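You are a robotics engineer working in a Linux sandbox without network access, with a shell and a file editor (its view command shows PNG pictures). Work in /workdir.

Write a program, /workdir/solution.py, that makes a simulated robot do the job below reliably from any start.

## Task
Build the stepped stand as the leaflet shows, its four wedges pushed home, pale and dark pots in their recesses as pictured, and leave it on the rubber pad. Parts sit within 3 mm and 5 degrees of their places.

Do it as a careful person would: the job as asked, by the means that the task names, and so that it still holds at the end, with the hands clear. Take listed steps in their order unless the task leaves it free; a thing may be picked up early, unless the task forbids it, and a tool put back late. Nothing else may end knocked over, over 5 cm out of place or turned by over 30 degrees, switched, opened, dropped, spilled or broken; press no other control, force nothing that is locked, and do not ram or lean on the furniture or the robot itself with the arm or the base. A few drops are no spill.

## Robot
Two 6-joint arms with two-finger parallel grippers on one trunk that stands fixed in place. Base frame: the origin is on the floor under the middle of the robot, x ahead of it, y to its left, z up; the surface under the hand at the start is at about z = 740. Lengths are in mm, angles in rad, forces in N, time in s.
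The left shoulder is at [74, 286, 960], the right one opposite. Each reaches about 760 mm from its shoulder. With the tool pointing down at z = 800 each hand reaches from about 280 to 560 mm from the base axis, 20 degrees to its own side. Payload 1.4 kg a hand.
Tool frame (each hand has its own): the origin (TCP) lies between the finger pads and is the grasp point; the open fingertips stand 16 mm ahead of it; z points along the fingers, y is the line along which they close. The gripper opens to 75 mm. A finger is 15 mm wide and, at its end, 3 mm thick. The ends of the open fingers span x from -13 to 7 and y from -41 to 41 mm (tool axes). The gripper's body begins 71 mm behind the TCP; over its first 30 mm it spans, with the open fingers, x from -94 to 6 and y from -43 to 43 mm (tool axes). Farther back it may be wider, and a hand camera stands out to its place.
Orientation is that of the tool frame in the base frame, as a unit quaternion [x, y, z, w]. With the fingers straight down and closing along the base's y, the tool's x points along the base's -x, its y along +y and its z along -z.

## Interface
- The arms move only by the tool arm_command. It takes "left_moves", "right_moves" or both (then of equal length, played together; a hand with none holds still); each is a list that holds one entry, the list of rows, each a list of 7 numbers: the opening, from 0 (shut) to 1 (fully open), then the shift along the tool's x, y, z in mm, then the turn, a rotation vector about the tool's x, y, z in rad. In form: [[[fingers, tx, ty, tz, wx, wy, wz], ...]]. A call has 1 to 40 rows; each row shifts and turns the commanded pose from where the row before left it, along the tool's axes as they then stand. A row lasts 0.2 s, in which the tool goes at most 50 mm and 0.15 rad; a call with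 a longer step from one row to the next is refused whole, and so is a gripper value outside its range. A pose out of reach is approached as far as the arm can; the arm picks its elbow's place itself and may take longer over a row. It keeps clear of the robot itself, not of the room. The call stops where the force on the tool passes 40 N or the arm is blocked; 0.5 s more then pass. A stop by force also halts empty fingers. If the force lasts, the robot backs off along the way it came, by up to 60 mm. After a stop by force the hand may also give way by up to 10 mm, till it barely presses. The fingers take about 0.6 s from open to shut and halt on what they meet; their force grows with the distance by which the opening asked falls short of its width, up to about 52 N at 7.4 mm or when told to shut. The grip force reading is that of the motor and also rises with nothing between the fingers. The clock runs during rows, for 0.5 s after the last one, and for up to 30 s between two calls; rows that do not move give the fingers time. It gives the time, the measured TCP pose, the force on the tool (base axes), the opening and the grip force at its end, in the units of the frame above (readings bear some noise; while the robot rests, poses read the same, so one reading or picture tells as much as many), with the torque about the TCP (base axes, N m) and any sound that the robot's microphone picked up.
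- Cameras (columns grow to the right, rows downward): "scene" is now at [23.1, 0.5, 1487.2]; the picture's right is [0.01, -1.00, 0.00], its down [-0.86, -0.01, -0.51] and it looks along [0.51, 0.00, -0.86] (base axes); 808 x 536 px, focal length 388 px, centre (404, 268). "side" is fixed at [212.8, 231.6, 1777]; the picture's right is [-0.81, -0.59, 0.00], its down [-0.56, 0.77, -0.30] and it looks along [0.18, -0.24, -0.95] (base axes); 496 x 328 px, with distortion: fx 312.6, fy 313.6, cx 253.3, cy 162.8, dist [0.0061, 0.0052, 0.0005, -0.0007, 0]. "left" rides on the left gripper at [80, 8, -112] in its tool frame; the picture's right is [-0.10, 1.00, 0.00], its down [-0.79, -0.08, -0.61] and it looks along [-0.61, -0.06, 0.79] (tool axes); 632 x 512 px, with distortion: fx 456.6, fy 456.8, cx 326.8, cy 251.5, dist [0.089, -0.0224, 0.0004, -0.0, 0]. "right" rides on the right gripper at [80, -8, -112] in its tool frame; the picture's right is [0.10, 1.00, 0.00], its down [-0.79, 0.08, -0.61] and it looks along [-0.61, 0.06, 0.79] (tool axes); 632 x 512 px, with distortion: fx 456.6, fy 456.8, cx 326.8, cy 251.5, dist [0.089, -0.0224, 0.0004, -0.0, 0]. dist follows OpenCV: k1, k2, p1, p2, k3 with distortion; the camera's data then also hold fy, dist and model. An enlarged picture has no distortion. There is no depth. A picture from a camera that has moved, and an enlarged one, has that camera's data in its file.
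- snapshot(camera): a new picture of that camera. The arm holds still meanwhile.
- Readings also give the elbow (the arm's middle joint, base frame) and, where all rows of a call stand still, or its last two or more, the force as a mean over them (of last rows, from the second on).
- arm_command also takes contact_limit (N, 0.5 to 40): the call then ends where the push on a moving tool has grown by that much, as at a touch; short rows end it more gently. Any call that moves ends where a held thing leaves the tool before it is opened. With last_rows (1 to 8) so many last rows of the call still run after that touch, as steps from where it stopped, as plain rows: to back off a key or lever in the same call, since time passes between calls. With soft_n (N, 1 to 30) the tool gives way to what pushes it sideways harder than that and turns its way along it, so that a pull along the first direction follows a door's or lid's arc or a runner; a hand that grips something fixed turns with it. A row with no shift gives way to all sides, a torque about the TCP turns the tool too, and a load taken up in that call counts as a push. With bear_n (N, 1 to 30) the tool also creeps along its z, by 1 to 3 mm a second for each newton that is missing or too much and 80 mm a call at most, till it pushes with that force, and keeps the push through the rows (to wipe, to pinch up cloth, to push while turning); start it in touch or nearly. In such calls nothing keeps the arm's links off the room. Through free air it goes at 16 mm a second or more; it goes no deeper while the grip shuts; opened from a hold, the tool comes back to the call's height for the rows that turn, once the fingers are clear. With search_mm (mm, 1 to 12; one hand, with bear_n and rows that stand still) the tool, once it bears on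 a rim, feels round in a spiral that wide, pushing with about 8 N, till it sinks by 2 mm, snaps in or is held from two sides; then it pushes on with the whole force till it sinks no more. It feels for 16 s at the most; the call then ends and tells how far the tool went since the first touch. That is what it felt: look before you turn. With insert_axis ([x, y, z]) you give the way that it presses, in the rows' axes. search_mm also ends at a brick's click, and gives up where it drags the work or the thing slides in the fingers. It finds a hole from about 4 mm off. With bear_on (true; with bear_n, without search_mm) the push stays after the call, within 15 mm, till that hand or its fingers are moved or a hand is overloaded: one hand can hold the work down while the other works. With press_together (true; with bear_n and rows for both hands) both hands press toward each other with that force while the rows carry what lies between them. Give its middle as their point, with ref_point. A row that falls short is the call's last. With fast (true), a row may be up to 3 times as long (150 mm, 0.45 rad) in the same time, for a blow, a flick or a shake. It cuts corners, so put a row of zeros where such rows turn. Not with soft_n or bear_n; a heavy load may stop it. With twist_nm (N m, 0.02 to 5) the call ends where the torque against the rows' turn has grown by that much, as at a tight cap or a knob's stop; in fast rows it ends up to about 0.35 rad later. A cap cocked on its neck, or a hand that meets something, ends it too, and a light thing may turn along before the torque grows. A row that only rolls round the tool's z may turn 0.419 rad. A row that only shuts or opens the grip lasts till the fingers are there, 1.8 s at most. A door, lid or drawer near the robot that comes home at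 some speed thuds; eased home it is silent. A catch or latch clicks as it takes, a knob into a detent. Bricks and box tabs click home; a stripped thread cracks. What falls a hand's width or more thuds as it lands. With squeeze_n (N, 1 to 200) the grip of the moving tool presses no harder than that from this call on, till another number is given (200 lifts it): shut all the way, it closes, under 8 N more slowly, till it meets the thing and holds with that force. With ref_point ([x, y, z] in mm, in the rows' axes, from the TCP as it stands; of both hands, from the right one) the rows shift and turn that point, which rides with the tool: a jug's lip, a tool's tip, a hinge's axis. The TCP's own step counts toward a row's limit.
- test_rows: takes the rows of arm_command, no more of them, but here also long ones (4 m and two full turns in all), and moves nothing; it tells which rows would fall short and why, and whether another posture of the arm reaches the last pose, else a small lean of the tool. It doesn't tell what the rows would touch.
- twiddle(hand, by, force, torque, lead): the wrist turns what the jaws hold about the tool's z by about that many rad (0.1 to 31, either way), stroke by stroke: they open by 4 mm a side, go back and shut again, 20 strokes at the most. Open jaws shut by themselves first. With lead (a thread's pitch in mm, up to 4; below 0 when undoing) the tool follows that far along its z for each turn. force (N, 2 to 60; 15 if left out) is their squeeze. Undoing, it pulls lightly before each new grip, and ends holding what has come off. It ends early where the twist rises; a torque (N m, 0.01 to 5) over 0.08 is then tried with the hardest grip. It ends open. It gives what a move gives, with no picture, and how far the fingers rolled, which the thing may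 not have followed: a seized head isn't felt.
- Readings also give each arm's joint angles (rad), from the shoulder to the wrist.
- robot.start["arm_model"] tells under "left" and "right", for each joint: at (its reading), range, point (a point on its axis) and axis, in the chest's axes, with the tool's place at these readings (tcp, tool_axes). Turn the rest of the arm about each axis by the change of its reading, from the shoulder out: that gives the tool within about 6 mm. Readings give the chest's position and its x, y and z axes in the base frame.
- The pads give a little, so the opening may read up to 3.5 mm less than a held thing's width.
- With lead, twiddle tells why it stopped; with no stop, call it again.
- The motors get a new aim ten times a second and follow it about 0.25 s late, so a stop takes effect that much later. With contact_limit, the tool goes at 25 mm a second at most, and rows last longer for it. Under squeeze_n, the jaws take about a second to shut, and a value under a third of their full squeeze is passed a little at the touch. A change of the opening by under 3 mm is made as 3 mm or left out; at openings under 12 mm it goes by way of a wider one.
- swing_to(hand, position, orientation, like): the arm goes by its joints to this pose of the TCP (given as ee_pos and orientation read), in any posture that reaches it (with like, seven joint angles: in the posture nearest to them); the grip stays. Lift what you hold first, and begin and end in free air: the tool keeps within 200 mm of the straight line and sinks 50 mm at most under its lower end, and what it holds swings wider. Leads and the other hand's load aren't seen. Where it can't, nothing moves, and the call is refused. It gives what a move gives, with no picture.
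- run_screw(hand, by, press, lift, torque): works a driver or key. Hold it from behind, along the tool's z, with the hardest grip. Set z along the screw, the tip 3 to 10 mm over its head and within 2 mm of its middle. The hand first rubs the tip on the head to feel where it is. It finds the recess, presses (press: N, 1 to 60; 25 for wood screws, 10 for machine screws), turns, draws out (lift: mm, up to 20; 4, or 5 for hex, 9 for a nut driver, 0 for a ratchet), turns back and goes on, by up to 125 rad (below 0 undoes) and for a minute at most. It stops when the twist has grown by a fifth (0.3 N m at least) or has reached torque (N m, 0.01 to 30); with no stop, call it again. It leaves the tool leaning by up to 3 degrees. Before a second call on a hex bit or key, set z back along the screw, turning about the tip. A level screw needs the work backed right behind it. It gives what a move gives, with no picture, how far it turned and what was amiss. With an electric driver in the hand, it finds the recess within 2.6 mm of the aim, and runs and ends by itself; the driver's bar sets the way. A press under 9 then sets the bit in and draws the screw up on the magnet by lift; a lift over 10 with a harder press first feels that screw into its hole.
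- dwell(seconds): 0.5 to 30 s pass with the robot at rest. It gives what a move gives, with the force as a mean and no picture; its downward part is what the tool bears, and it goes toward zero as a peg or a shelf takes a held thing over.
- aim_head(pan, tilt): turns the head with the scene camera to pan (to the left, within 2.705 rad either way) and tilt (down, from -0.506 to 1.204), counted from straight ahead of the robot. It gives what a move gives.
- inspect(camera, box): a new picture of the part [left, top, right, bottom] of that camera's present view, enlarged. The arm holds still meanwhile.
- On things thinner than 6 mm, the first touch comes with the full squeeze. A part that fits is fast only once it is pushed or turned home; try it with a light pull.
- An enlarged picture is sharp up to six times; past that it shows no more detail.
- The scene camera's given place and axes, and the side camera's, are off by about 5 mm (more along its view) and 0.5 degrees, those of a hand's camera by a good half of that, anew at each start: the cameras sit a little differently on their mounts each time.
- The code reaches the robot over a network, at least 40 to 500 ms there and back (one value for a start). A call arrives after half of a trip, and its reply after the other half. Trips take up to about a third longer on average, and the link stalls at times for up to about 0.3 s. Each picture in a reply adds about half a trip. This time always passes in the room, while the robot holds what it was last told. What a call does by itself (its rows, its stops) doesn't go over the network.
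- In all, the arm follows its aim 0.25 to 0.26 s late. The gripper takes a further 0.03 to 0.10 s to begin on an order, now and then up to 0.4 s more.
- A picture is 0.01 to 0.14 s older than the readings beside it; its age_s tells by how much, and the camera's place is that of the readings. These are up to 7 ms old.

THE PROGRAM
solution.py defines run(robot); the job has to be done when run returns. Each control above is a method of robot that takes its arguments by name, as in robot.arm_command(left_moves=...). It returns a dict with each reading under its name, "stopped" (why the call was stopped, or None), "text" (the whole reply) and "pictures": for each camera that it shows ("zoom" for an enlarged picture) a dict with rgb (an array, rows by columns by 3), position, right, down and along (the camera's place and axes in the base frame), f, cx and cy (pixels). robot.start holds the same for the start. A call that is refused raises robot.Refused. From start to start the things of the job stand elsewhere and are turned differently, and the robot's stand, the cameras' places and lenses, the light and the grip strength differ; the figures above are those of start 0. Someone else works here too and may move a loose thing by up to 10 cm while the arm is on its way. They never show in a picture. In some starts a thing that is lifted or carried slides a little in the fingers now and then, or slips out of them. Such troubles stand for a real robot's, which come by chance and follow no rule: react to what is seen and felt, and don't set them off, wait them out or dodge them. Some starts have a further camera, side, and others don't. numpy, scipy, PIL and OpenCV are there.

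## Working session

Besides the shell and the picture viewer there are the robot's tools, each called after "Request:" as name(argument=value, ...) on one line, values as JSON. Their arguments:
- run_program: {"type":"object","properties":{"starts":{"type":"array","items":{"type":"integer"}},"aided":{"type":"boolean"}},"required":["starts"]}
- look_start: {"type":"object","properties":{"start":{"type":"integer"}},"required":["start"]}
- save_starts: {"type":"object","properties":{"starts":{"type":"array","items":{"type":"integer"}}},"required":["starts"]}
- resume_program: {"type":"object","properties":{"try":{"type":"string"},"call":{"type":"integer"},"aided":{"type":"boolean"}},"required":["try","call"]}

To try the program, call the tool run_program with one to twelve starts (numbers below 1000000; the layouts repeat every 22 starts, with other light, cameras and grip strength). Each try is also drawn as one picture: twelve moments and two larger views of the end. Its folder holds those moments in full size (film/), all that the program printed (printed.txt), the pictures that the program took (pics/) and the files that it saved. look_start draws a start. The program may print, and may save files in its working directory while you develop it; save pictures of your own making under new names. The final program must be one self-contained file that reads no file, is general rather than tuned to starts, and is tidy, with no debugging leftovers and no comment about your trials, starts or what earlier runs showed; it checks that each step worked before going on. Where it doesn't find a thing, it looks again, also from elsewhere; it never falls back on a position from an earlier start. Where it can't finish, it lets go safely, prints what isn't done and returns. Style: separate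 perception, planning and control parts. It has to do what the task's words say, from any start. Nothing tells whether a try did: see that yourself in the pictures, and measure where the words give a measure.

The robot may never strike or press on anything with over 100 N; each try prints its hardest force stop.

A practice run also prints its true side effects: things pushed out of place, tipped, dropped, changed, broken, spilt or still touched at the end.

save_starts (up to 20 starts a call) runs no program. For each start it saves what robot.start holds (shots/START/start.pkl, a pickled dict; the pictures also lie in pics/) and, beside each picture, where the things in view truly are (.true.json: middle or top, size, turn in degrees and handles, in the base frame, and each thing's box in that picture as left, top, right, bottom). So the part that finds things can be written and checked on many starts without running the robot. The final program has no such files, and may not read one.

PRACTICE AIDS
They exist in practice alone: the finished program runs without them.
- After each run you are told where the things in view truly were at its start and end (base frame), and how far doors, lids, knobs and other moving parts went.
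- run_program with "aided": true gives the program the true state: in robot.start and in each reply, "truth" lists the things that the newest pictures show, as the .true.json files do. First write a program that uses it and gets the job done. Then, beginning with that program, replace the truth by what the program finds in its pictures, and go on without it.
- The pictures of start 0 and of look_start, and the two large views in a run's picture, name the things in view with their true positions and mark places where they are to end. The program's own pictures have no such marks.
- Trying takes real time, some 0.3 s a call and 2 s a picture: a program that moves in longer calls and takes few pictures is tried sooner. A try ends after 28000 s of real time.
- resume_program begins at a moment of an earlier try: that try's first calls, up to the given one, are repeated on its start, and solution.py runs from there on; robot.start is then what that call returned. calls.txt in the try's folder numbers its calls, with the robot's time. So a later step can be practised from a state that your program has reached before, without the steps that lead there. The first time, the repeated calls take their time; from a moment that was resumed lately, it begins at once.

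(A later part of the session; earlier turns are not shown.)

View /workdir/pics/a.png

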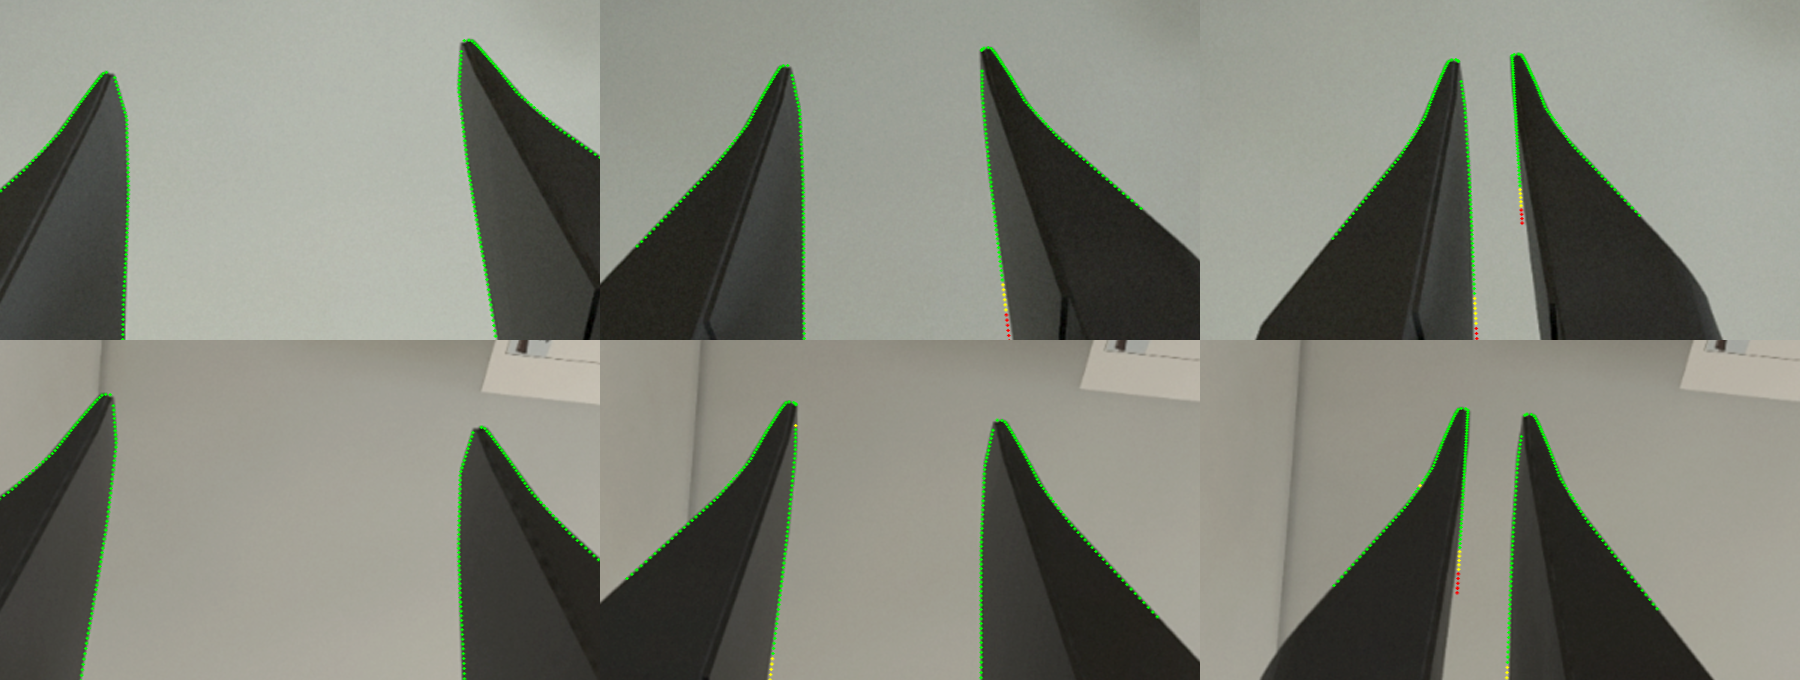

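```bash
cd /workdir && ls -la . src tools exp && cat src/a_geom.py src/b_kin.py
```

```text
.:
total 52
drwxr-xr-x  9 agent agent  4096 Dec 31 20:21 .
drwxr-xr-x 22 root  root   4096 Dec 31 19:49 ..
drwxr-xr-x  2 agent agent  4096 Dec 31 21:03 exp
drwxr-xr-x  2 agent agent  4096 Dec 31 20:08 pics
drwxr-xr-x 30 agent agent  4096 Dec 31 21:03 runs
drwxr-xr-x 22 agent agent  4096 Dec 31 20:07 shots
-rw-r--r--  1 agent agent 11756 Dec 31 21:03 solution.py
drwxr-xr-x  2 agent agent  4096 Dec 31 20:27 src
drwxr-xr-x  3 agent agent  4096 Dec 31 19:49 start0
drwxr-xr-x  2 agent agent  4096 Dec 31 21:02 tools

exp:
total 40
drwxr-xr-x 2 agent agent 4096 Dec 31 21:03 .
drwxr-xr-x 9 agent agent 4096 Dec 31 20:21 ..
-rw-r--r-- 1 agent agent 1250 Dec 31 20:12 e1.py
-rw-r--r-- 1 agent agent 1376 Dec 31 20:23 e2.py
-rw-r--r-- 1 agent agent 2183 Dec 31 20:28 e3.py
-rw-r--r-- 1 agent agent 1221 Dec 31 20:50 e4.py
-rw-r--r-- 1 agent agent 1229 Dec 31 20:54 e5.py
-rw-r--r-- 1 agent agent  516 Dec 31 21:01 e6.py
-rw-r--r-- 1 agent agent 1136 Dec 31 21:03 e7.py
-rw-r--r-- 1 agent agent 2689 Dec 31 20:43 lib0.py

src:
total 44
drwxr-xr-x 2 agent agent  4096 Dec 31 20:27 .
drwxr-xr-x 9 agent agent  4096 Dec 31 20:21 ..
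-rw-r--r-- 1 agent agent  1429 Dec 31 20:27 a_geom.py
-rw-r--r-- 1 agent agent  6491 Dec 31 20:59 b_kin.py
-rw-r--r-- 1 agent agent  8090 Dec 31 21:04 c_shapes.py
-rw-r--r-- 1 agent agent 13144 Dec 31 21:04 d_vision.py

tools:
total 523316
drwxr-xr-x 2 agent agent      4096 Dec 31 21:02 .
drwxr-xr-x 9 agent agent      4096 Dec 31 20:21 ..
-rw-r--r-- 1 agent agent       256 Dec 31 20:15 T4.npy
-rw-r--r-- 1 agent agent      1405 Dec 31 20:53 b1.py
-rw-r--r-- 1 agent agent      1678 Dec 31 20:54 b2.py
-rw-r--r-- 1 agent agent 267599489 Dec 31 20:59 b3.pkl
-rw-r--r-- 1 agent agent      1689 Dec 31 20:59 b3.py
-rw-r--r-- 1 agent agent 267845947 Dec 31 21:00 b4.pkl
-rw-r--r-- 1 agent agent      2561 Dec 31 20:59 b4.py
-rw-r--r-- 1 agent agent      1504 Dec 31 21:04 b5.py
-rw-r--r-- 1 agent agent      3400 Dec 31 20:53 bundle.py
-rw-r--r-- 1 agent agent       278 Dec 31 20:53 cam7.pkl
-rw-r--r-- 1 agent agent      1245 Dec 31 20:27 dev.py
-rw-r--r-- 1 agent agent       692 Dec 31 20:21 k1.py
-rw-r--r-- 1 agent agent       658 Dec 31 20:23 k2.py
-rw-r--r-- 1 agent agent       760 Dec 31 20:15 m1.py
-rw-r--r-- 1 agent agent      1053 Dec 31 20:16 m2.py
-rw-r--r-- 1 agent agent       649 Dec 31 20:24 m3.py
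-rw-r--r-- 1 agent agent       722 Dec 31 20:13 mont.py
-rw-r--r-- 1 agent agent      1785 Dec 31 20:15 rect.py
-rw-r--r-- 1 agent agent      1580 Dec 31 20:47 scene.py
-rw-r--r-- 1 agent agent      1381 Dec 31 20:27 scene7.py
-rw-r--r-- 1 agent agent      1332 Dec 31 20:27 t1.py
-rw-r--r-- 1 agent agent       532 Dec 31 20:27 t2.py
-rw-r--r-- 1 agent agent      1294 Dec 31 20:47 t3.py
-rw-r--r-- 1 agent agent      2770 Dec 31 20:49 t4.py
-rw-r--r-- 1 agent agent       844 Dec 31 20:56 t5.py
-rw-r--r-- 1 agent agent      2924 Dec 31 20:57 t6.py
-rw-r--r-- 1 agent agent      1203 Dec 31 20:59 t7.py
-rw-r--r-- 1 agent agent    310800 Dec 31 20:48 tour.pkl
import functools
import math

import cv2
import numpy as np
from scipy.linalg import block_diag
from scipy.spatial.transform import Rotation

X, Y, Z = np.eye(3)


def unit(v):
    v = np.asarray(v, float)
    return v / np.linalg.norm(v)


def rot(v):
    """Rotation matrix of a rotation vector."""
    return cv2.Rodrigues(np.asarray(v, float))[0]


def rotvec(R):
    return Rotation.from_matrix(R[:3, :3]).as_rotvec()


def pose(p=(0, 0, 0), R=None):
    T = np.eye(4)
    T[:3, 3] = p
    if R is not None:
        T[:3, :3] = R
    return T


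def inv(T):
    R = T[:3, :3].T
    return pose(-R @ T[:3, 3], R)


def apply(T, points):
    return np.asarray(points, float) @ T[:3, :3].T + T[:3, 3]


def shifted(T, d):
    """The pose moved by d in the outer frame."""
    return pose(T[:3, 3] + np.asarray(d, float), T[:3, :3])


def turned(T, w, about):
    """The pose turned by the rotation vector w about a point, both in the outer frame."""
    R = rot(w)
    return pose(about + R @ (T[:3, 3] - about), R @ T[:3, :3])


def gap(A, B):
    """Shift and turn, in the outer frame, that take pose A to pose B."""
    return B[:3, 3] - A[:3, 3], rotvec(B[:3, :3] @ A[:3, :3].T)


def between(A, B, s):
    d, w = gap(A, B)
    return pose(A[:3, 3] + s * d, rot(s * w) @ A[:3, :3])


def yaw_of(T):
    return math.atan2(T[1, 0], T[0, 0])


def wrap(a, period=2 * math.pi):
    return (a + period / 2) % period - period / 2


class Kinematics:
    """Closed-form kinematics of one arm: a yaw joint, three pitch joints and a two-joint wrist."""

    def __init__(self, model, chest):
        keep = [0, 1, 3, 4, 5, 6]
        self.at = np.array(model["at"])[keep]
        self.limits = np.array(model["range"])[keep]
        self.points = np.array(model["point"])[keep] + chest
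        self.axes = np.array([unit(model["axis"][i]) for i in keep])
        u, _, vt = np.linalg.svd(np.array(model["tool_axes"]).T)
        self.home = pose(np.array(model["tcp"]) + chest, u @ vt)
        p, a = self.points, self.axes
        wrist = p[4] + a[4] * ((p[5] - p[4]) @ a[4])
        self.wrist_in_tool = apply(inv(self.home), wrist)
        self.base = p[0]
        out = np.cross(a[1], Z)
        self.shoulder = np.array([(p[1] - p[0]) @ out, p[1][2]])
        self.lengths = [np.linalg.norm(v) for v in (p[2] - p[1], p[3] - p[2], wrist - p[3])]
        self.bend = math.atan2((p[3] - p[2]) @ out, (p[3] - p[2])[2]) - self.at[1] - self.at[2]
        self.signs = np.sign([a[0][2], a[4] @ out, -a[5] @ self.home[:3, 2]])

    def frames(self, q):
        """The motion of each link from the model's posture to posture q."""
        T, result = np.eye(4), []
        for p, a, angle in zip(self.points, self.axes, np.asarray(q) - self.at):
            R = rot(a * angle)
            T = T @ pose(p - R @ p, R)
            result.append(T)
        return result

    def forward(self, q):
        return self.frames(q)[-1] @ self.home

    def joint_places(self, q):
        return np.array([apply(T, p) for T, p in zip(self.frames(q), self.points)])

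    def jacobian(self, q):
        frames = self.frames(q)
        tcp = (frames[-1] @ self.home)[:3, 3]
        axes = np.array([T[:3, :3] @ a for T, a in zip(frames, self.axes)])
        places = np.array([apply(T, p) for T, p in zip(frames, self.points)])
        return np.vstack([np.cross(axes, tcp - places).T, axes.T])

    def inverse(self, T):
        """Joint angles for a tool pose, or None where it is too far or too near."""
        wrist = apply(T, self.wrist_in_tool)
        dx, dy = wrist[:2] - self.base[:2]
        heading = math.atan2(dy, dx)
        out = np.array([math.cos(heading), math.sin(heading), 0.0])
        side = np.array([-out[1], out[0], 0.0])
        z = T[:3, 2]
        pitch = math.atan2(z @ out, z[2]) % (2 * math.pi)
        upper, fore, drop = self.lengths
        r = math.hypot(dx, dy) - self.shoulder[0] - drop * math.sin(pitch)
        h = wrist[2] - self.shoulder[1] - drop * math.cos(pitch)
        c = (r * r + h * h - upper ** 2 - fore ** 2) / (2 * upper * fore)
        if abs(c) >= 1:
            return None
        elbow = math.acos(c)
        q2 = math.atan2(r, h) - math.atan2(fore * math.sin(elbow), upper + fore * c)
        q3 = elbow - self.bend
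        swing = math.asin(max(-1.0, min(1.0, z @ side)))
        back = math.cos(pitch) * out - math.sin(pitch) * Z
        roll = math.atan2(np.cross(back, T[:3, 0]) @ z, back @ T[:3, 0])
        return np.array([self.signs[0] * heading, q2, q3, pitch - q2 - q3,
                         math.pi / 2 + self.signs[1] * swing, -self.signs[2] * roll])

    def slack(self, T):
        """How far, in rad, the posture for a pose keeps from the joints' ends; below 0 if out of reach."""
        q = self.inverse(T)
        if q is None:
            return -1.0
        straight = 0.5 * (q[2] + self.bend - 0.15)
        return float(min((q - self.limits[:, 0]).min(), (self.limits[:, 1] - q).min(), straight))


def skew(v):
    return np.cross(np.eye(3), v)


class Calibration:
    """What lies between an arm's readings and its true tool pose, learnt from what the hand's camera sees.

    The state holds a shift and a turn of the base, the joints' offsets, a shift of the tool, and a local rest that
    fades as the arm moves on."""

    BACKLASH = 0.002
    LOCAL = np.array([0.7] * 3 + [0.0028] * 3)

    def __init__(self, kinematics, usual):
        self.kin = kinematics
        self.state = np.zeros(21)
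        self.state[7] = 0.008
        spreads = np.r_[[3.0] * 3, [0.006] * 3, 0.009, 0.012, 0.016, 0.035, 0.03, 0.045, [2.0] * 3, self.LOCAL]
        mix = np.eye(21)
        mix[:3, 8:12] = -kinematics.jacobian(usual)[:3, 2:]
        self.doubt = (mix * spreads ** 2) @ mix.T
        self.play = 0.0
        self.q = self.read = None

    def follow(self, q, read):
        """Takes in a new reading."""
        if self.q is not None:
            self.play = float(np.clip(self.play - (q[0] - self.q[0]), -self.BACKLASH, self.BACKLASH))
            d, w = gap(self.read, read)
            way = np.linalg.norm(d) / 80 + np.linalg.norm(w) / 0.4
            fade = np.r_[np.ones(15), [math.exp(-way - 0.1) if way else 1.0] * 6]
            self.state *= fade
            self.doubt *= np.outer(fade, fade)
            self.doubt[15:, 15:] += np.diag((1 - fade[15:] ** 2) * self.LOCAL ** 2)
        self.q, self.read = q, read

    def _parts(self):
        x, base = self.state, self.kin.base
        offsets = x[6:12] + np.eye(6)[0] * self.play
        return shifted(turned(np.eye(4), x[3:6], base), x[:3]), offsets, pose(x[12:15] + x[15:18], rot(x[18:]))

    def true_pose(self):
        base, offsets, tool = self._parts()
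        return base @ self.kin.forward(self.q + offsets) @ inv(self.kin.forward(self.q)) @ self.read @ tool

    def posture_for(self, T):
        """The joint readings at which the tool truly has this pose, or None."""
        base, offsets, tool = self._parts()
        q = self.kin.inverse(inv(base) @ T @ inv(tool))
        return None if q is None else q - offsets

    def _sensitivity(self):
        back = block_diag(*[self.read[:3, :3].T] * 2)
        base = np.block([[np.eye(3), -skew(self.read[:3, 3] - self.kin.base)], [np.zeros((3, 3)), np.eye(3)]])
        return np.hstack([back @ base, back @ self.kin.jacobian(self.q), np.eye(6)[:, :3], np.eye(6)])

    def tool_doubt(self):
        A = self._sensitivity()
        return A @ self.doubt @ A.T

    def learn(self, seen, doubt):
        """Takes in where a fit, begun from true_pose and tool_doubt, has put the tool, and its remaining doubt."""
        A, before = self._sensitivity(), self.tool_doubt()
        gain = self.doubt @ A.T @ np.linalg.inv(before)
        for _ in range(2):
            error = inv(self.true_pose()) @ seen
            self.state += gain @ np.r_[error[:3, 3], rotvec(error)]
        self.doubt -= gain @ (before - doubt) @ gain.T
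```

```bash
cd /workdir && cat src/c_shapes.py src/d_vision.py
```

```text
# ---------------------------------------------------------------- the kit and the robot as solids

FACES = np.array([(0, 3, 2, 1), (4, 5, 6, 7), (0, 1, 5, 4), (1, 2, 6, 5), (2, 3, 7, 6), (3, 0, 4, 7)])
RIDGES = [(i, (i + 1) % 4) for i in range(4)] + [(4 + i, 4 + (i + 1) % 4) for i in range(4)] \
    + [(i, i + 4) for i in range(4)]
WOOD, GREY, GREEN, DARK = 1, 0, -1, -0.01


def prism(quad, axis, low, high):
    """A four-cornered outline drawn out along an axis."""
    return np.array([np.insert(np.asarray(c, float), axis, level) for level in (low, high) for c in quad])


def block(x, y, z):
    return prism([(x[0], y[0]), (x[1], y[0]), (x[1], y[1]), (x[0], y[1])], 2, *z)


def loft(*levels):
    """Solids between rectangles (x range, y range, z) stacked along z."""
    rings = [block(x, y, (z, z))[:4] for x, y, z in levels]
    return [np.vstack(pair) for pair in zip(rings, rings[1:])]


def mirrored(solids, axis):
    flip = np.where(np.arange(3) == axis, -1.0, 1.0)
    return list(solids) + [s * flip for s in solids]


def planes_of(solids):
    quads = solids[:, FACES]
    normals = np.cross(quads[:, :, 2] - quads[:, :, 0], quads[:, :, 3] - quads[:, :, 1])
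    normals /= np.linalg.norm(normals, axis=-1, keepdims=True)
    middles = quads.mean(2)
    normals *= np.sign(((middles - solids.mean(1)[:, None]) * normals).sum(-1))[..., None]
    return normals, (normals * middles).sum(-1)


class Shape:
    """A union of convex six-sided solids."""

    def __init__(self, solids, tint=WOOD, spacing=4.0, hull=None):
        self.solids = np.array(solids, float)
        self.normals, self.offsets = planes_of(self.solids)
        self.tint, self.spacing = tint, spacing
        corners = self.solids.reshape(-1, 3)
        self.low, self.high = corners.min(0), corners.max(0)
        self.middle = (self.low + self.high) / 2
        self.corners = block(*zip(self.low, self.high))
        self.hull = hull or self

    def distance(self, points):
        """A lower bound of the distance from the shape; below 0 inside."""
        heights = points @ self.normals.reshape(-1, 3).T - self.offsets.ravel()
        return heights.reshape(len(points), -1, 6).max(2).min(1)

    def pierce(self, origin, rays):
        """How far along each ray it first meets the shape, and the normal there."""
        slope = (rays @ self.normals.reshape(-1, 3).T).reshape(len(rays), -1, 6)
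        slope = np.where(np.abs(slope) < 1e-9, 1e-9, slope)
        t = (self.offsets - self.normals @ origin) / slope
        entries = np.where(slope < 0, t, -np.inf)
        entry, leave = entries.max(2), np.where(slope > 0, t, np.inf).min(2)
        entry = np.where((entry <= leave) & (entry > 0), entry, np.inf)
        rows, solid = np.arange(len(rays)), entry.argmin(1)
        return entry[rows, solid], self.normals[solid, entries[rows, solid].argmax(1)]

    def _ridge_points(self, spacing, ends):
        points, tangents = [], []
        for solid in self.solids:
            for i, j in RIDGES:
                run = solid[j] - solid[i]
                n = max(1, round(np.linalg.norm(run) / spacing))
                s = np.linspace(0, 1, n + 1) if ends else (np.arange(n) + 0.5) / n
                points.append(solid[i] + s[:, None] * run)
                tangents.append(np.tile(unit(run), (len(s), 1)))
        return np.vstack(points), np.vstack(tangents)

    def edges(self):
        """Points on the creases of the surface, with the creases' directions."""
        points, tangents = self._ridge_points(self.spacing, ends=False)
        u = np.cross(tangents, (0.37, 0.59, 0.72))
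        u /= np.linalg.norm(u, axis=1, keepdims=True)
        v = np.cross(tangents, u)
        inside = np.mean([self.distance(points + 0.1 * (math.cos(a) * u + math.sin(a) * v)) < 1e-6
                          for a in np.linspace(0, 2 * math.pi, 24, endpoint=False)], axis=0)
        crease = np.flatnonzero((np.abs(inside - 0.5) > 0.1) & (inside < 0.9))
        _, first = np.unique(np.round(points[crease], 1), axis=0, return_index=True)
        return points[crease[first]], tangents[crease[first]]

    def outline(self):
        """Points along all ridges, for clearance tests."""
        points, _ = self._ridge_points(9.0, ends=True)
        _, first = np.unique(np.round(points / 3), axis=0, return_index=True)
        return points[first]


TABLE_Z, PAD_Z = 740.0, 744.0
BOARD_Y = 86.0
STEP_X, STEP_Z = (-74.5, -12.5, 49.5), (58.0, 90.0, 122.0)
MORTISE_X, MORTISE_Z = (-64.5, 59.5), 28.0
POST_X, SLOT_Z = 93.0, 183.0
TENON_END = 124.0
RECESS_Y, RECESS_Z = 40.0, 6.0
NOTCH_DEPTH = 10.0


def board_shape():
    def slab(x, z):
        return block(x, (-6, 6), z)

    a, b = MORTISE_X
    low, high = MORTISE_Z - 7, MORTISE_Z + 7.3
    solids = [slab((-105.5, 105.5), (0, low)), slab((-105.5, 105.5), (high, STEP_Z[0]))]
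    solids += [slab(x, (low, high)) for x in ((-105.5, a - 10.8), (a + 10.8, b - 10.8), (b + 10.8, 105.5))]
    solids += [slab((STEP_X[i] - 31, 105.5), STEP_Z[i - 1:i + 1]) for i in (1, 2)]
    for x, z in zip(STEP_X, STEP_Z):
        solids += loft(*(((x - half, x + half), (-6, 6), z + up) for half, up in ((10, 0), (10, 8), (8, 10))))
    solids += [slab((80.5, 105.5), (STEP_Z[2], SLOT_Z))]
    prong = loft(*(((half, 12.5), (-6, 6), z) for half, z in ((3.8, SLOT_Z), (3.8, 202), (5.2, 205))))
    solids += [s + (POST_X, 0, 0) for s in mirrored(prong, 0)]
    return Shape(solids)


def stretcher_shape():
    z = (-6, 6)
    end = [block((-10, 10), (80, 91), z), block((-10, 10), (108.3, 121), z),
           prism([(-10, 121), (10, 121), (7, TENON_END), (-7, TENON_END)], 2, *z)]
    end += mirrored([block((4.2, 10), (91, 108.3), z)], 0)
    return Shape([block((-16, 16), (-80, 80), z)] + mirrored(end, 1), spacing=3.0)


def shelf_shape():
    x, z = (-29, 29), (0, 10)
    half = [block(x, (60, BOARD_Y - 6.8), z), block(x, (BOARD_Y + 6.8, 108), z), block((-20, 20), (20, 60), (0, RECESS_Z))]
    half += mirrored([block((20, 29), (20, 60), z), block((10.8, 29), (BOARD_Y - 6.8, BOARD_Y + 6.8), z)], 0)
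    return Shape([block(x, (-20, 20), z)] + mirrored(half, 1))


def sign_shape():
    x, z = (-3, 3), (0, NOTCH_DEPTH)
    return Shape([block(x, (-108, 108), (NOTCH_DEPTH, 45.3)), block(x, (7 - BOARD_Y, BOARD_Y - 7), z)]
                 + mirrored([block(x, (BOARD_Y + 7, 108), z)], 1), GREEN)


def pot_shape():
    def half(z):
        return 18 + 6 * z / 55

    def panel(low, high):
        """A piece of one wall between two levels (y range, z)."""
        return loft(*(((half(z) - 4, half(z)), y, z) for y, z in (low, high)))

    rim = 50.0
    wall = panel(((-half(0), half(0)), 0), ((-half(rim), half(rim)), rim))
    wall += mirrored(panel(((half(rim) - 10, half(rim)), rim), ((half(55) - 4, half(55)), 55)), 1)
    solids = [s @ rot(Z * k * math.pi / 2).T for k in range(4) for s in wall]
    solids.append(block((-17, 17), (-17, 17), (0, 4)))
    return Shape(solids, spacing=3.0, hull=Shape(loft(*(((-half(z), half(z)),) * 2 + (z,) for z in (0, 55)))))


BOARD, STRETCHER, SHELF, SIGN, POT = board_shape(), stretcher_shape(), shelf_shape(), sign_shape(), pot_shape()
WEDGE = Shape(loft(((-4.5, 4.5), (-3.5, 3.5), 0), ((-10, 10), (-3.5, 3.5), 40)), spacing=1.5)
PAD = Shape([block((-125, 125), (-135, 135), (-4, 0))], GREY, spacing=5.0)
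TABLE = Shape([block((-170, 520), (-450, 1200), (-40, -4))], GREEN)
RACK = Shape([block((-80, 80.5), y, (0, z)) for y, z in (((-44, 44), 5), ((-44, -32.8), 20), ((-19.2, 19.2), 20), ((32.8, 44), 20))])
WEDGE_HOLDER = Shape([block((-18, 18), (-66, 66), (0, 18))])
SIGN_HOLDER = Shape([block((-16, 16), (-50, 50), (0, 5))] + mirrored([block((3.8, 16), (-50, 50), (0, 16.7))], 0))

FINGER = Shape(loft(((-5, 5), (0, 3), 16), ((-20, 5), (0, 6), 0), ((-60, 5), (1, 22), -42), ((-97, 5), (2, 30), -59),
                    ((-97, 5), (2, 30), -70)), GREY, spacing=1.5)
PALM = Shape([block((-97, 6), (-45, 45), (-92, -60)), block((-74, -14), (-30, 30), (-200, -92)),
              block((-14, 70), (-14, 14), (-128, -118))], GREY)


# ---------------------------------------------------------------- perception: fitting solids to pictures

def spread(shift, turn):
    """Covariance of a pose from standard deviations in mm and degrees along its own axes."""
    return np.diag(np.concatenate([np.broadcast_to(shift, 3), np.radians(np.broadcast_to(turn, 3))]).astype(float) ** 2)


class Body:
    """A rigid thing. Its pose is held relative to what carries it, with a covariance along its own axes."""

    def __init__(self, name, shape, local, parent=None, doubt=None):
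        self.name, self.shape, self.local, self.parent = name, shape, local, parent
        self.doubt = spread(0.1, 0.02) if doubt is None else doubt

    @property
    def T(self):
        return self.local if self.parent is None else self.parent.T @ self.local

    @T.setter
    def T(self, T):
        self.local = T if self.parent is None else inv(self.parent.T) @ T

    def attach(self, parent):
        T, self.parent = self.T, parent
        self.T = T

    def chain(self):
        return [self] + (self.parent.chain() if self.parent else [])

    def at(self, point):
        return apply(self.T, point)


class View:
    """One picture with its lens; the camera is a body."""

    def __init__(self, picture, camera):
        self.camera = camera
        self.rgb = np.asarray(picture["rgb"])
        self.size = np.array(self.rgb.shape[1::-1])
        self.focal = np.array([picture["f"], picture.get("fy", picture["f"])], float)
        self.centre = np.array([picture["cx"], picture["cy"]], float) - 0.5
        self.dist = np.array(picture.get("dist", np.zeros(5)), float)
        self.tones = np.log(cv2.GaussianBlur(self.rgb.astype(np.float32), (0, 0), 0.9) + 12)

    def project(self, points):
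        """Pixels of points in the room, and their depths."""
        q = apply(inv(self.camera.T), points)
        depth = np.maximum(q[..., 2], 1e-3)
        x, y = np.clip(q[..., 0] / depth, -2, 2), np.clip(q[..., 1] / depth, -2, 2)
        k1, k2, p1, p2, k3 = self.dist
        r2 = np.minimum(x * x + y * y, 1.5)
        gain = 1 + r2 * (k1 + r2 * (k2 + r2 * k3))
        bent = np.stack([x * gain + 2 * p1 * x * y + p2 * (r2 + 2 * x * x),
                         y * gain + 2 * p2 * x * y + p1 * (r2 + 2 * y * y)], -1)
        return bent * self.focal + self.centre, q[..., 2]

    def shows(self, points, margin=4):
        pixels, depth = self.project(points)
        return (depth > 20) & (pixels > margin).all(-1) & (pixels < self.size - 1 - margin).all(-1)

    def sample(self, image, pixels):
        pixels = pixels.astype(np.float32)
        return cv2.remap(image, pixels[..., 0], pixels[..., 1], cv2.INTER_LINEAR, borderMode=cv2.BORDER_REPLICATE)


def first_hits(origin, targets, bodies):
    """For rays through the targets: the distance to the first body met, its index and the normal there."""
    rays = targets - origin
    rays /= np.linalg.norm(rays, axis=1, keepdims=True)
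    nearest, which, normals = np.full(len(rays), np.inf), np.full(len(rays), -1), np.zeros_like(rays)
    for index, body in enumerate(bodies):
        T, shape = body.T, body.shape
        start, local = apply(inv(T), origin), rays @ T[:3, :3]
        with np.errstate(divide="ignore", invalid="ignore"):
            a, b = (shape.low - start) / local, (shape.high - start) / local
        entry, leave = np.minimum(a, b).max(1), np.maximum(a, b).min(1)
        near = np.flatnonzero((entry <= leave) & (leave > 0) & (entry < nearest))
        if len(near):
            t, n = shape.pierce(start, local[near])
            closer = t < nearest[near]
            near = near[closer]
            nearest[near], which[near], normals[near] = t[closer], index, n[closer] @ T[:3, :3].T
    return nearest, which, normals


class Trace:
    """The creases of one body that one view should show, and the edges that the picture has across them."""

    def __init__(self, view, body, room, screens):
        self.view, self.body = view, body
        local, tangents = body.shape.edges
        T, eye = body.T, view.camera.T[:3, 3]
        points, tangents = apply(T, local), tangents @ T[:3, :3].T
        keep = np.flatnonzero(view.shows(points, margin=6))
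        if len(keep):
            reach = np.linalg.norm(points[keep] - eye, axis=1)
            keep = keep[first_hits(eye, points[keep], room + screens)[0] > reach - 0.5]
        points, tangents = points[keep], tangents[keep]
        sight = points - eye
        reach = np.linalg.norm(sight, axis=1, keepdims=True)
        across = np.cross(sight / reach, tangents)
        lie = np.linalg.norm(across, axis=1, keepdims=True)
        pixel = across / np.maximum(lie, 1e-6) * reach / view.focal[0]
        good = lie[:, 0] > 0.15
        self.warmer = self.brighter = np.zeros(0)
        if len(keep):
            sides = [first_hits(eye, points + k * pixel, room) for k in (-2.8, -0.3, 0.3, 2.8)]
            for (_, b0, n0), (_, b1, n1) in (sides[:2], sides[2:]):
                good &= (b0 == b1) & (np.linalg.norm(n0 - n1, axis=1) < 0.3)
            (d0, b0, n0), (d1, b1, n1) = sides[1:3]
            tints = np.array([b.shape.tint for b in room] + [np.nan])
            self.warmer = np.nan_to_num(np.sign(tints[b1] - tints[b0]))
            rise = n1[:, 2] - n0[:, 2]
            self.brighter = np.where((tints[b0] == tints[b1]) & (np.abs(rise) > 0.5), np.sign(rise), 0)
            if body.shape.tint == DARK:
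                self.brighter = np.where(tints[b0] == DARK, 1, 0) - (tints[b1] == DARK)
                good &= self.brighter != 0
            good &= (tints[b0] != tints[b1]) | (np.linalg.norm(n0 - n1, axis=1) > 0.4)
        self.local, self.warmer, self.brighter = local[keep][good], self.warmer[good], self.brighter[good]
        points, tangents, pixel = points[good], tangents[good], pixel[good]
        self.start = view.project(points)[0]
        along = view.project(points + 0.1 * tangents)[0] - self.start
        self.along = along / np.linalg.norm(along, axis=1, keepdims=True)
        self.normal = self.along[:, ::-1] * (1, -1)
        self.normal *= np.sign(((view.project(points + pixel)[0] - self.start) * self.normal).sum(1))[:, None]

    def __len__(self):
        return len(self.local)

    def linearise(self, free):
        """Each point's present offset along its normal, and how that changes with the free bodies' poses."""
        points = self.body.at(self.local)
        pixels = self.view.project(points)[0]
        pull = np.stack([((self.view.project(points + 0.05 * e)[0] - pixels) * self.normal).sum(1)
                         for e in np.eye(3)], 1) / 0.05
        J = np.zeros((len(points), 6 * len(free)))
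        for i, body in enumerate(free):
            sign = (body in self.body.chain()) - (body in self.view.camera.chain())
            if sign:
                T = body.T
                J[:, 6 * i:6 * i + 6] = sign * np.hstack([pull @ T[:3, :3], np.cross(points - T[:3, 3], pull) @ T[:3, :3]])
        return ((pixels - self.start) * self.normal).sum(1), J

    def scan(self, radius):
        """Edge strength (0 to 1) along each normal, kept at its peaks only, and the peaks' exact places."""
        steps = np.arange(-radius - 2, radius + 3)
        line = self.start[:, None] + steps[None, :, None] * self.normal[:, None]
        tones = np.mean([self.view.sample(self.view.tones, line + k * self.along[:, None]) for k in (-2, 0, 2)], 0)
        slope = (tones[:, 2:] - tones[:, :-2]) / 2
        light, warmth = slope.mean(2), slope[..., 0] - 0.7 * slope[..., 1] - 0.3 * slope[..., 2]
        size = np.sqrt(light ** 2 + 4 * warmth ** 2)
        before, here, after = size[:, :-2], size[:, 1:-1], size[:, 2:]
        peak = (here >= before) & (here > after)
        place = steps[2:-2] + np.where(peak, 0.5 * (before - after) / np.minimum(before - 2 * here + after, -1e-9), 0)
        wrong = (warmth[:, 1:-1] * self.warmer[:, None] < -0.002) | (light[:, 1:-1] * self.brighter[:, None] < 0)
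        strength = here ** 2 / (here ** 2 + 0.03 ** 2)
        return np.where(peak, strength * np.where(wrong, 0.25, 1.0), 0), place


class Fit:
    """Moves the free bodies, within their doubts, until the creases of the seen ones lie on the pictures' edges."""

    def __init__(self, views, seen, free, room, screens=()):
        self.views, self.seen, self.free = views, seen, free
        self.room, self.screens = list(room), list(screens)
        self.origins = [b.local.copy() for b in free]
        self.prior = block_diag(*(b.doubt for b in free))
        self.state = np.zeros(6 * len(free))
        self.posterior = self.prior
        self.traces = []

    def _set(self, state):
        self.state = state
        for body, origin, d in zip(self.free, self.origins, state.reshape(-1, 6)):
            body.local = origin @ pose(d[:3], rot(d[3:]))

    def _gather(self, radius=None):
        traces = (Trace(v, b, self.room, self.screens) for v in self.views for b in self.seen)
        self.traces = [t for t in traces if len(t) >= 4]
        if not self.traces:
            return False
        self.J = np.vstack([t.linearise(self.free)[1] for t in self.traces])
        self.unsure = np.sqrt(((self.J @ self.prior) * self.J).sum(1))
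        self.radius = radius or int(np.clip(3 * np.percentile(self.unsure, 90) + 4, 6, 90))
        self.strength, self.place = (np.vstack(a) for a in zip(*(t.scan(self.radius) for t in self.traces)))
        self.share = np.concatenate([np.full(len(t), min(1.0, math.sqrt(40 / len(t)))) for t in self.traces])
        return True

    def _match(self, offset, width):
        """The best edge near each point: how far off it is and how much it counts."""
        miss = self.place - offset[:, None]
        vote = self.strength * np.exp(-0.5 * (miss / width) ** 2)
        rows, best = np.arange(len(miss)), vote.argmax(1)
        return miss[rows, best], vote[rows, best]

    def _descend(self, step, widths):
        stiffness = np.linalg.inv(self.prior)
        for width in widths:
            miss, vote = self._match(self.J @ step, width)
            weighted = self.J.T * (vote * self.share / max(0.8, 0.7 * width) ** 2)
            posterior = np.linalg.inv(weighted @ self.J + stiffness)
            step = step + posterior @ (weighted @ miss - stiffness @ (self.state + step))
        total = self.state + step
        score = self._match(self.J @ step, 1.2)[1] @ self.share - 0.5 * total @ stiffness @ total
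        return score, step, posterior

    def _guesses(self, count):
        """The most promising of many random poses drawn from the prior."""
        rng = np.random.default_rng(0)
        rows = rng.permutation(len(self.J))[:400]
        J, root = self.J[rows], np.linalg.cholesky(self.prior)
        scale = max(1.5, 0.22 * np.median(self.unsure))
        draws = rng.standard_normal((count, len(root))) * rng.uniform(0.5, 1.4, (count, 1))
        for shrink in (1.0, 0.5):
            width = max(1.5, scale * shrink)
            span = np.arange(-self.radius, self.radius + 1)
            soft = np.max([np.roll(self.strength[rows], k, 1) * math.exp(-0.5 * (k / width) ** 2)
                           for k in range(-int(2 * width), int(2 * width) + 1)], 0)
            soft -= soft.mean(1, keepdims=True)
            columns = np.rint(draws @ (J @ root).T).astype(int) + self.radius
            gain = soft[np.arange(len(rows)), np.clip(columns, 0, len(span) - 1)] * ((columns >= 0) & (columns < len(span)))
            order = np.argsort(0.5 * (draws ** 2).sum(1) - gain @ self.share[rows])
            best = draws[order[:12]]
            draws = np.vstack([best, np.repeat(best, count // 24, 0)
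                               + 0.22 * rng.standard_normal((count // 24 * 12, len(root)))])
        return best[:8] @ root.T, width

    def solve(self):
        if not self._gather():
            return self
        starts, width = [np.zeros_like(self.state)], 2.0
        if np.percentile(self.unsure, 80) > 2:
            guesses, width = self._guesses(3000)
            starts += list(guesses)
        widths = list(np.geomspace(1.5 * width, 1.2, 7))
        self._set(self.state + max((self._descend(s, widths) for s in starts), key=lambda r: r[0])[1])
        for widths in ((2.0, 1.6, 1.3, 1.0, 1.0), (1.2, 1.0, 0.9, 0.9)):
            if self._gather(radius=6):
                _, step, self.posterior = self._descend(np.zeros_like(self.state), widths)
                self._set(self.state + step)
                self.votes = self._match(self.J @ step, 1.2)[1]
        return self

    def support(self, body=None, view=None):
        """How many crease points were in sight, and their mean edge strength."""
        owned = [np.full(len(t), body in (None, t.body) and view in (None, t.view)) for t in self.traces]
        votes = self.votes[np.concatenate(owned)] if owned else []
        return len(votes), float(np.mean(votes)) if len(votes) else 0.0

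    def keep(self):
        for i, body in enumerate(self.free):
            body.doubt = self.posterior[6 * i:6 * i + 6, 6 * i:6 * i + 6] + spread(0.03, 0.01)

    def undo(self):
        self._set(np.zeros_like(self.state))
```

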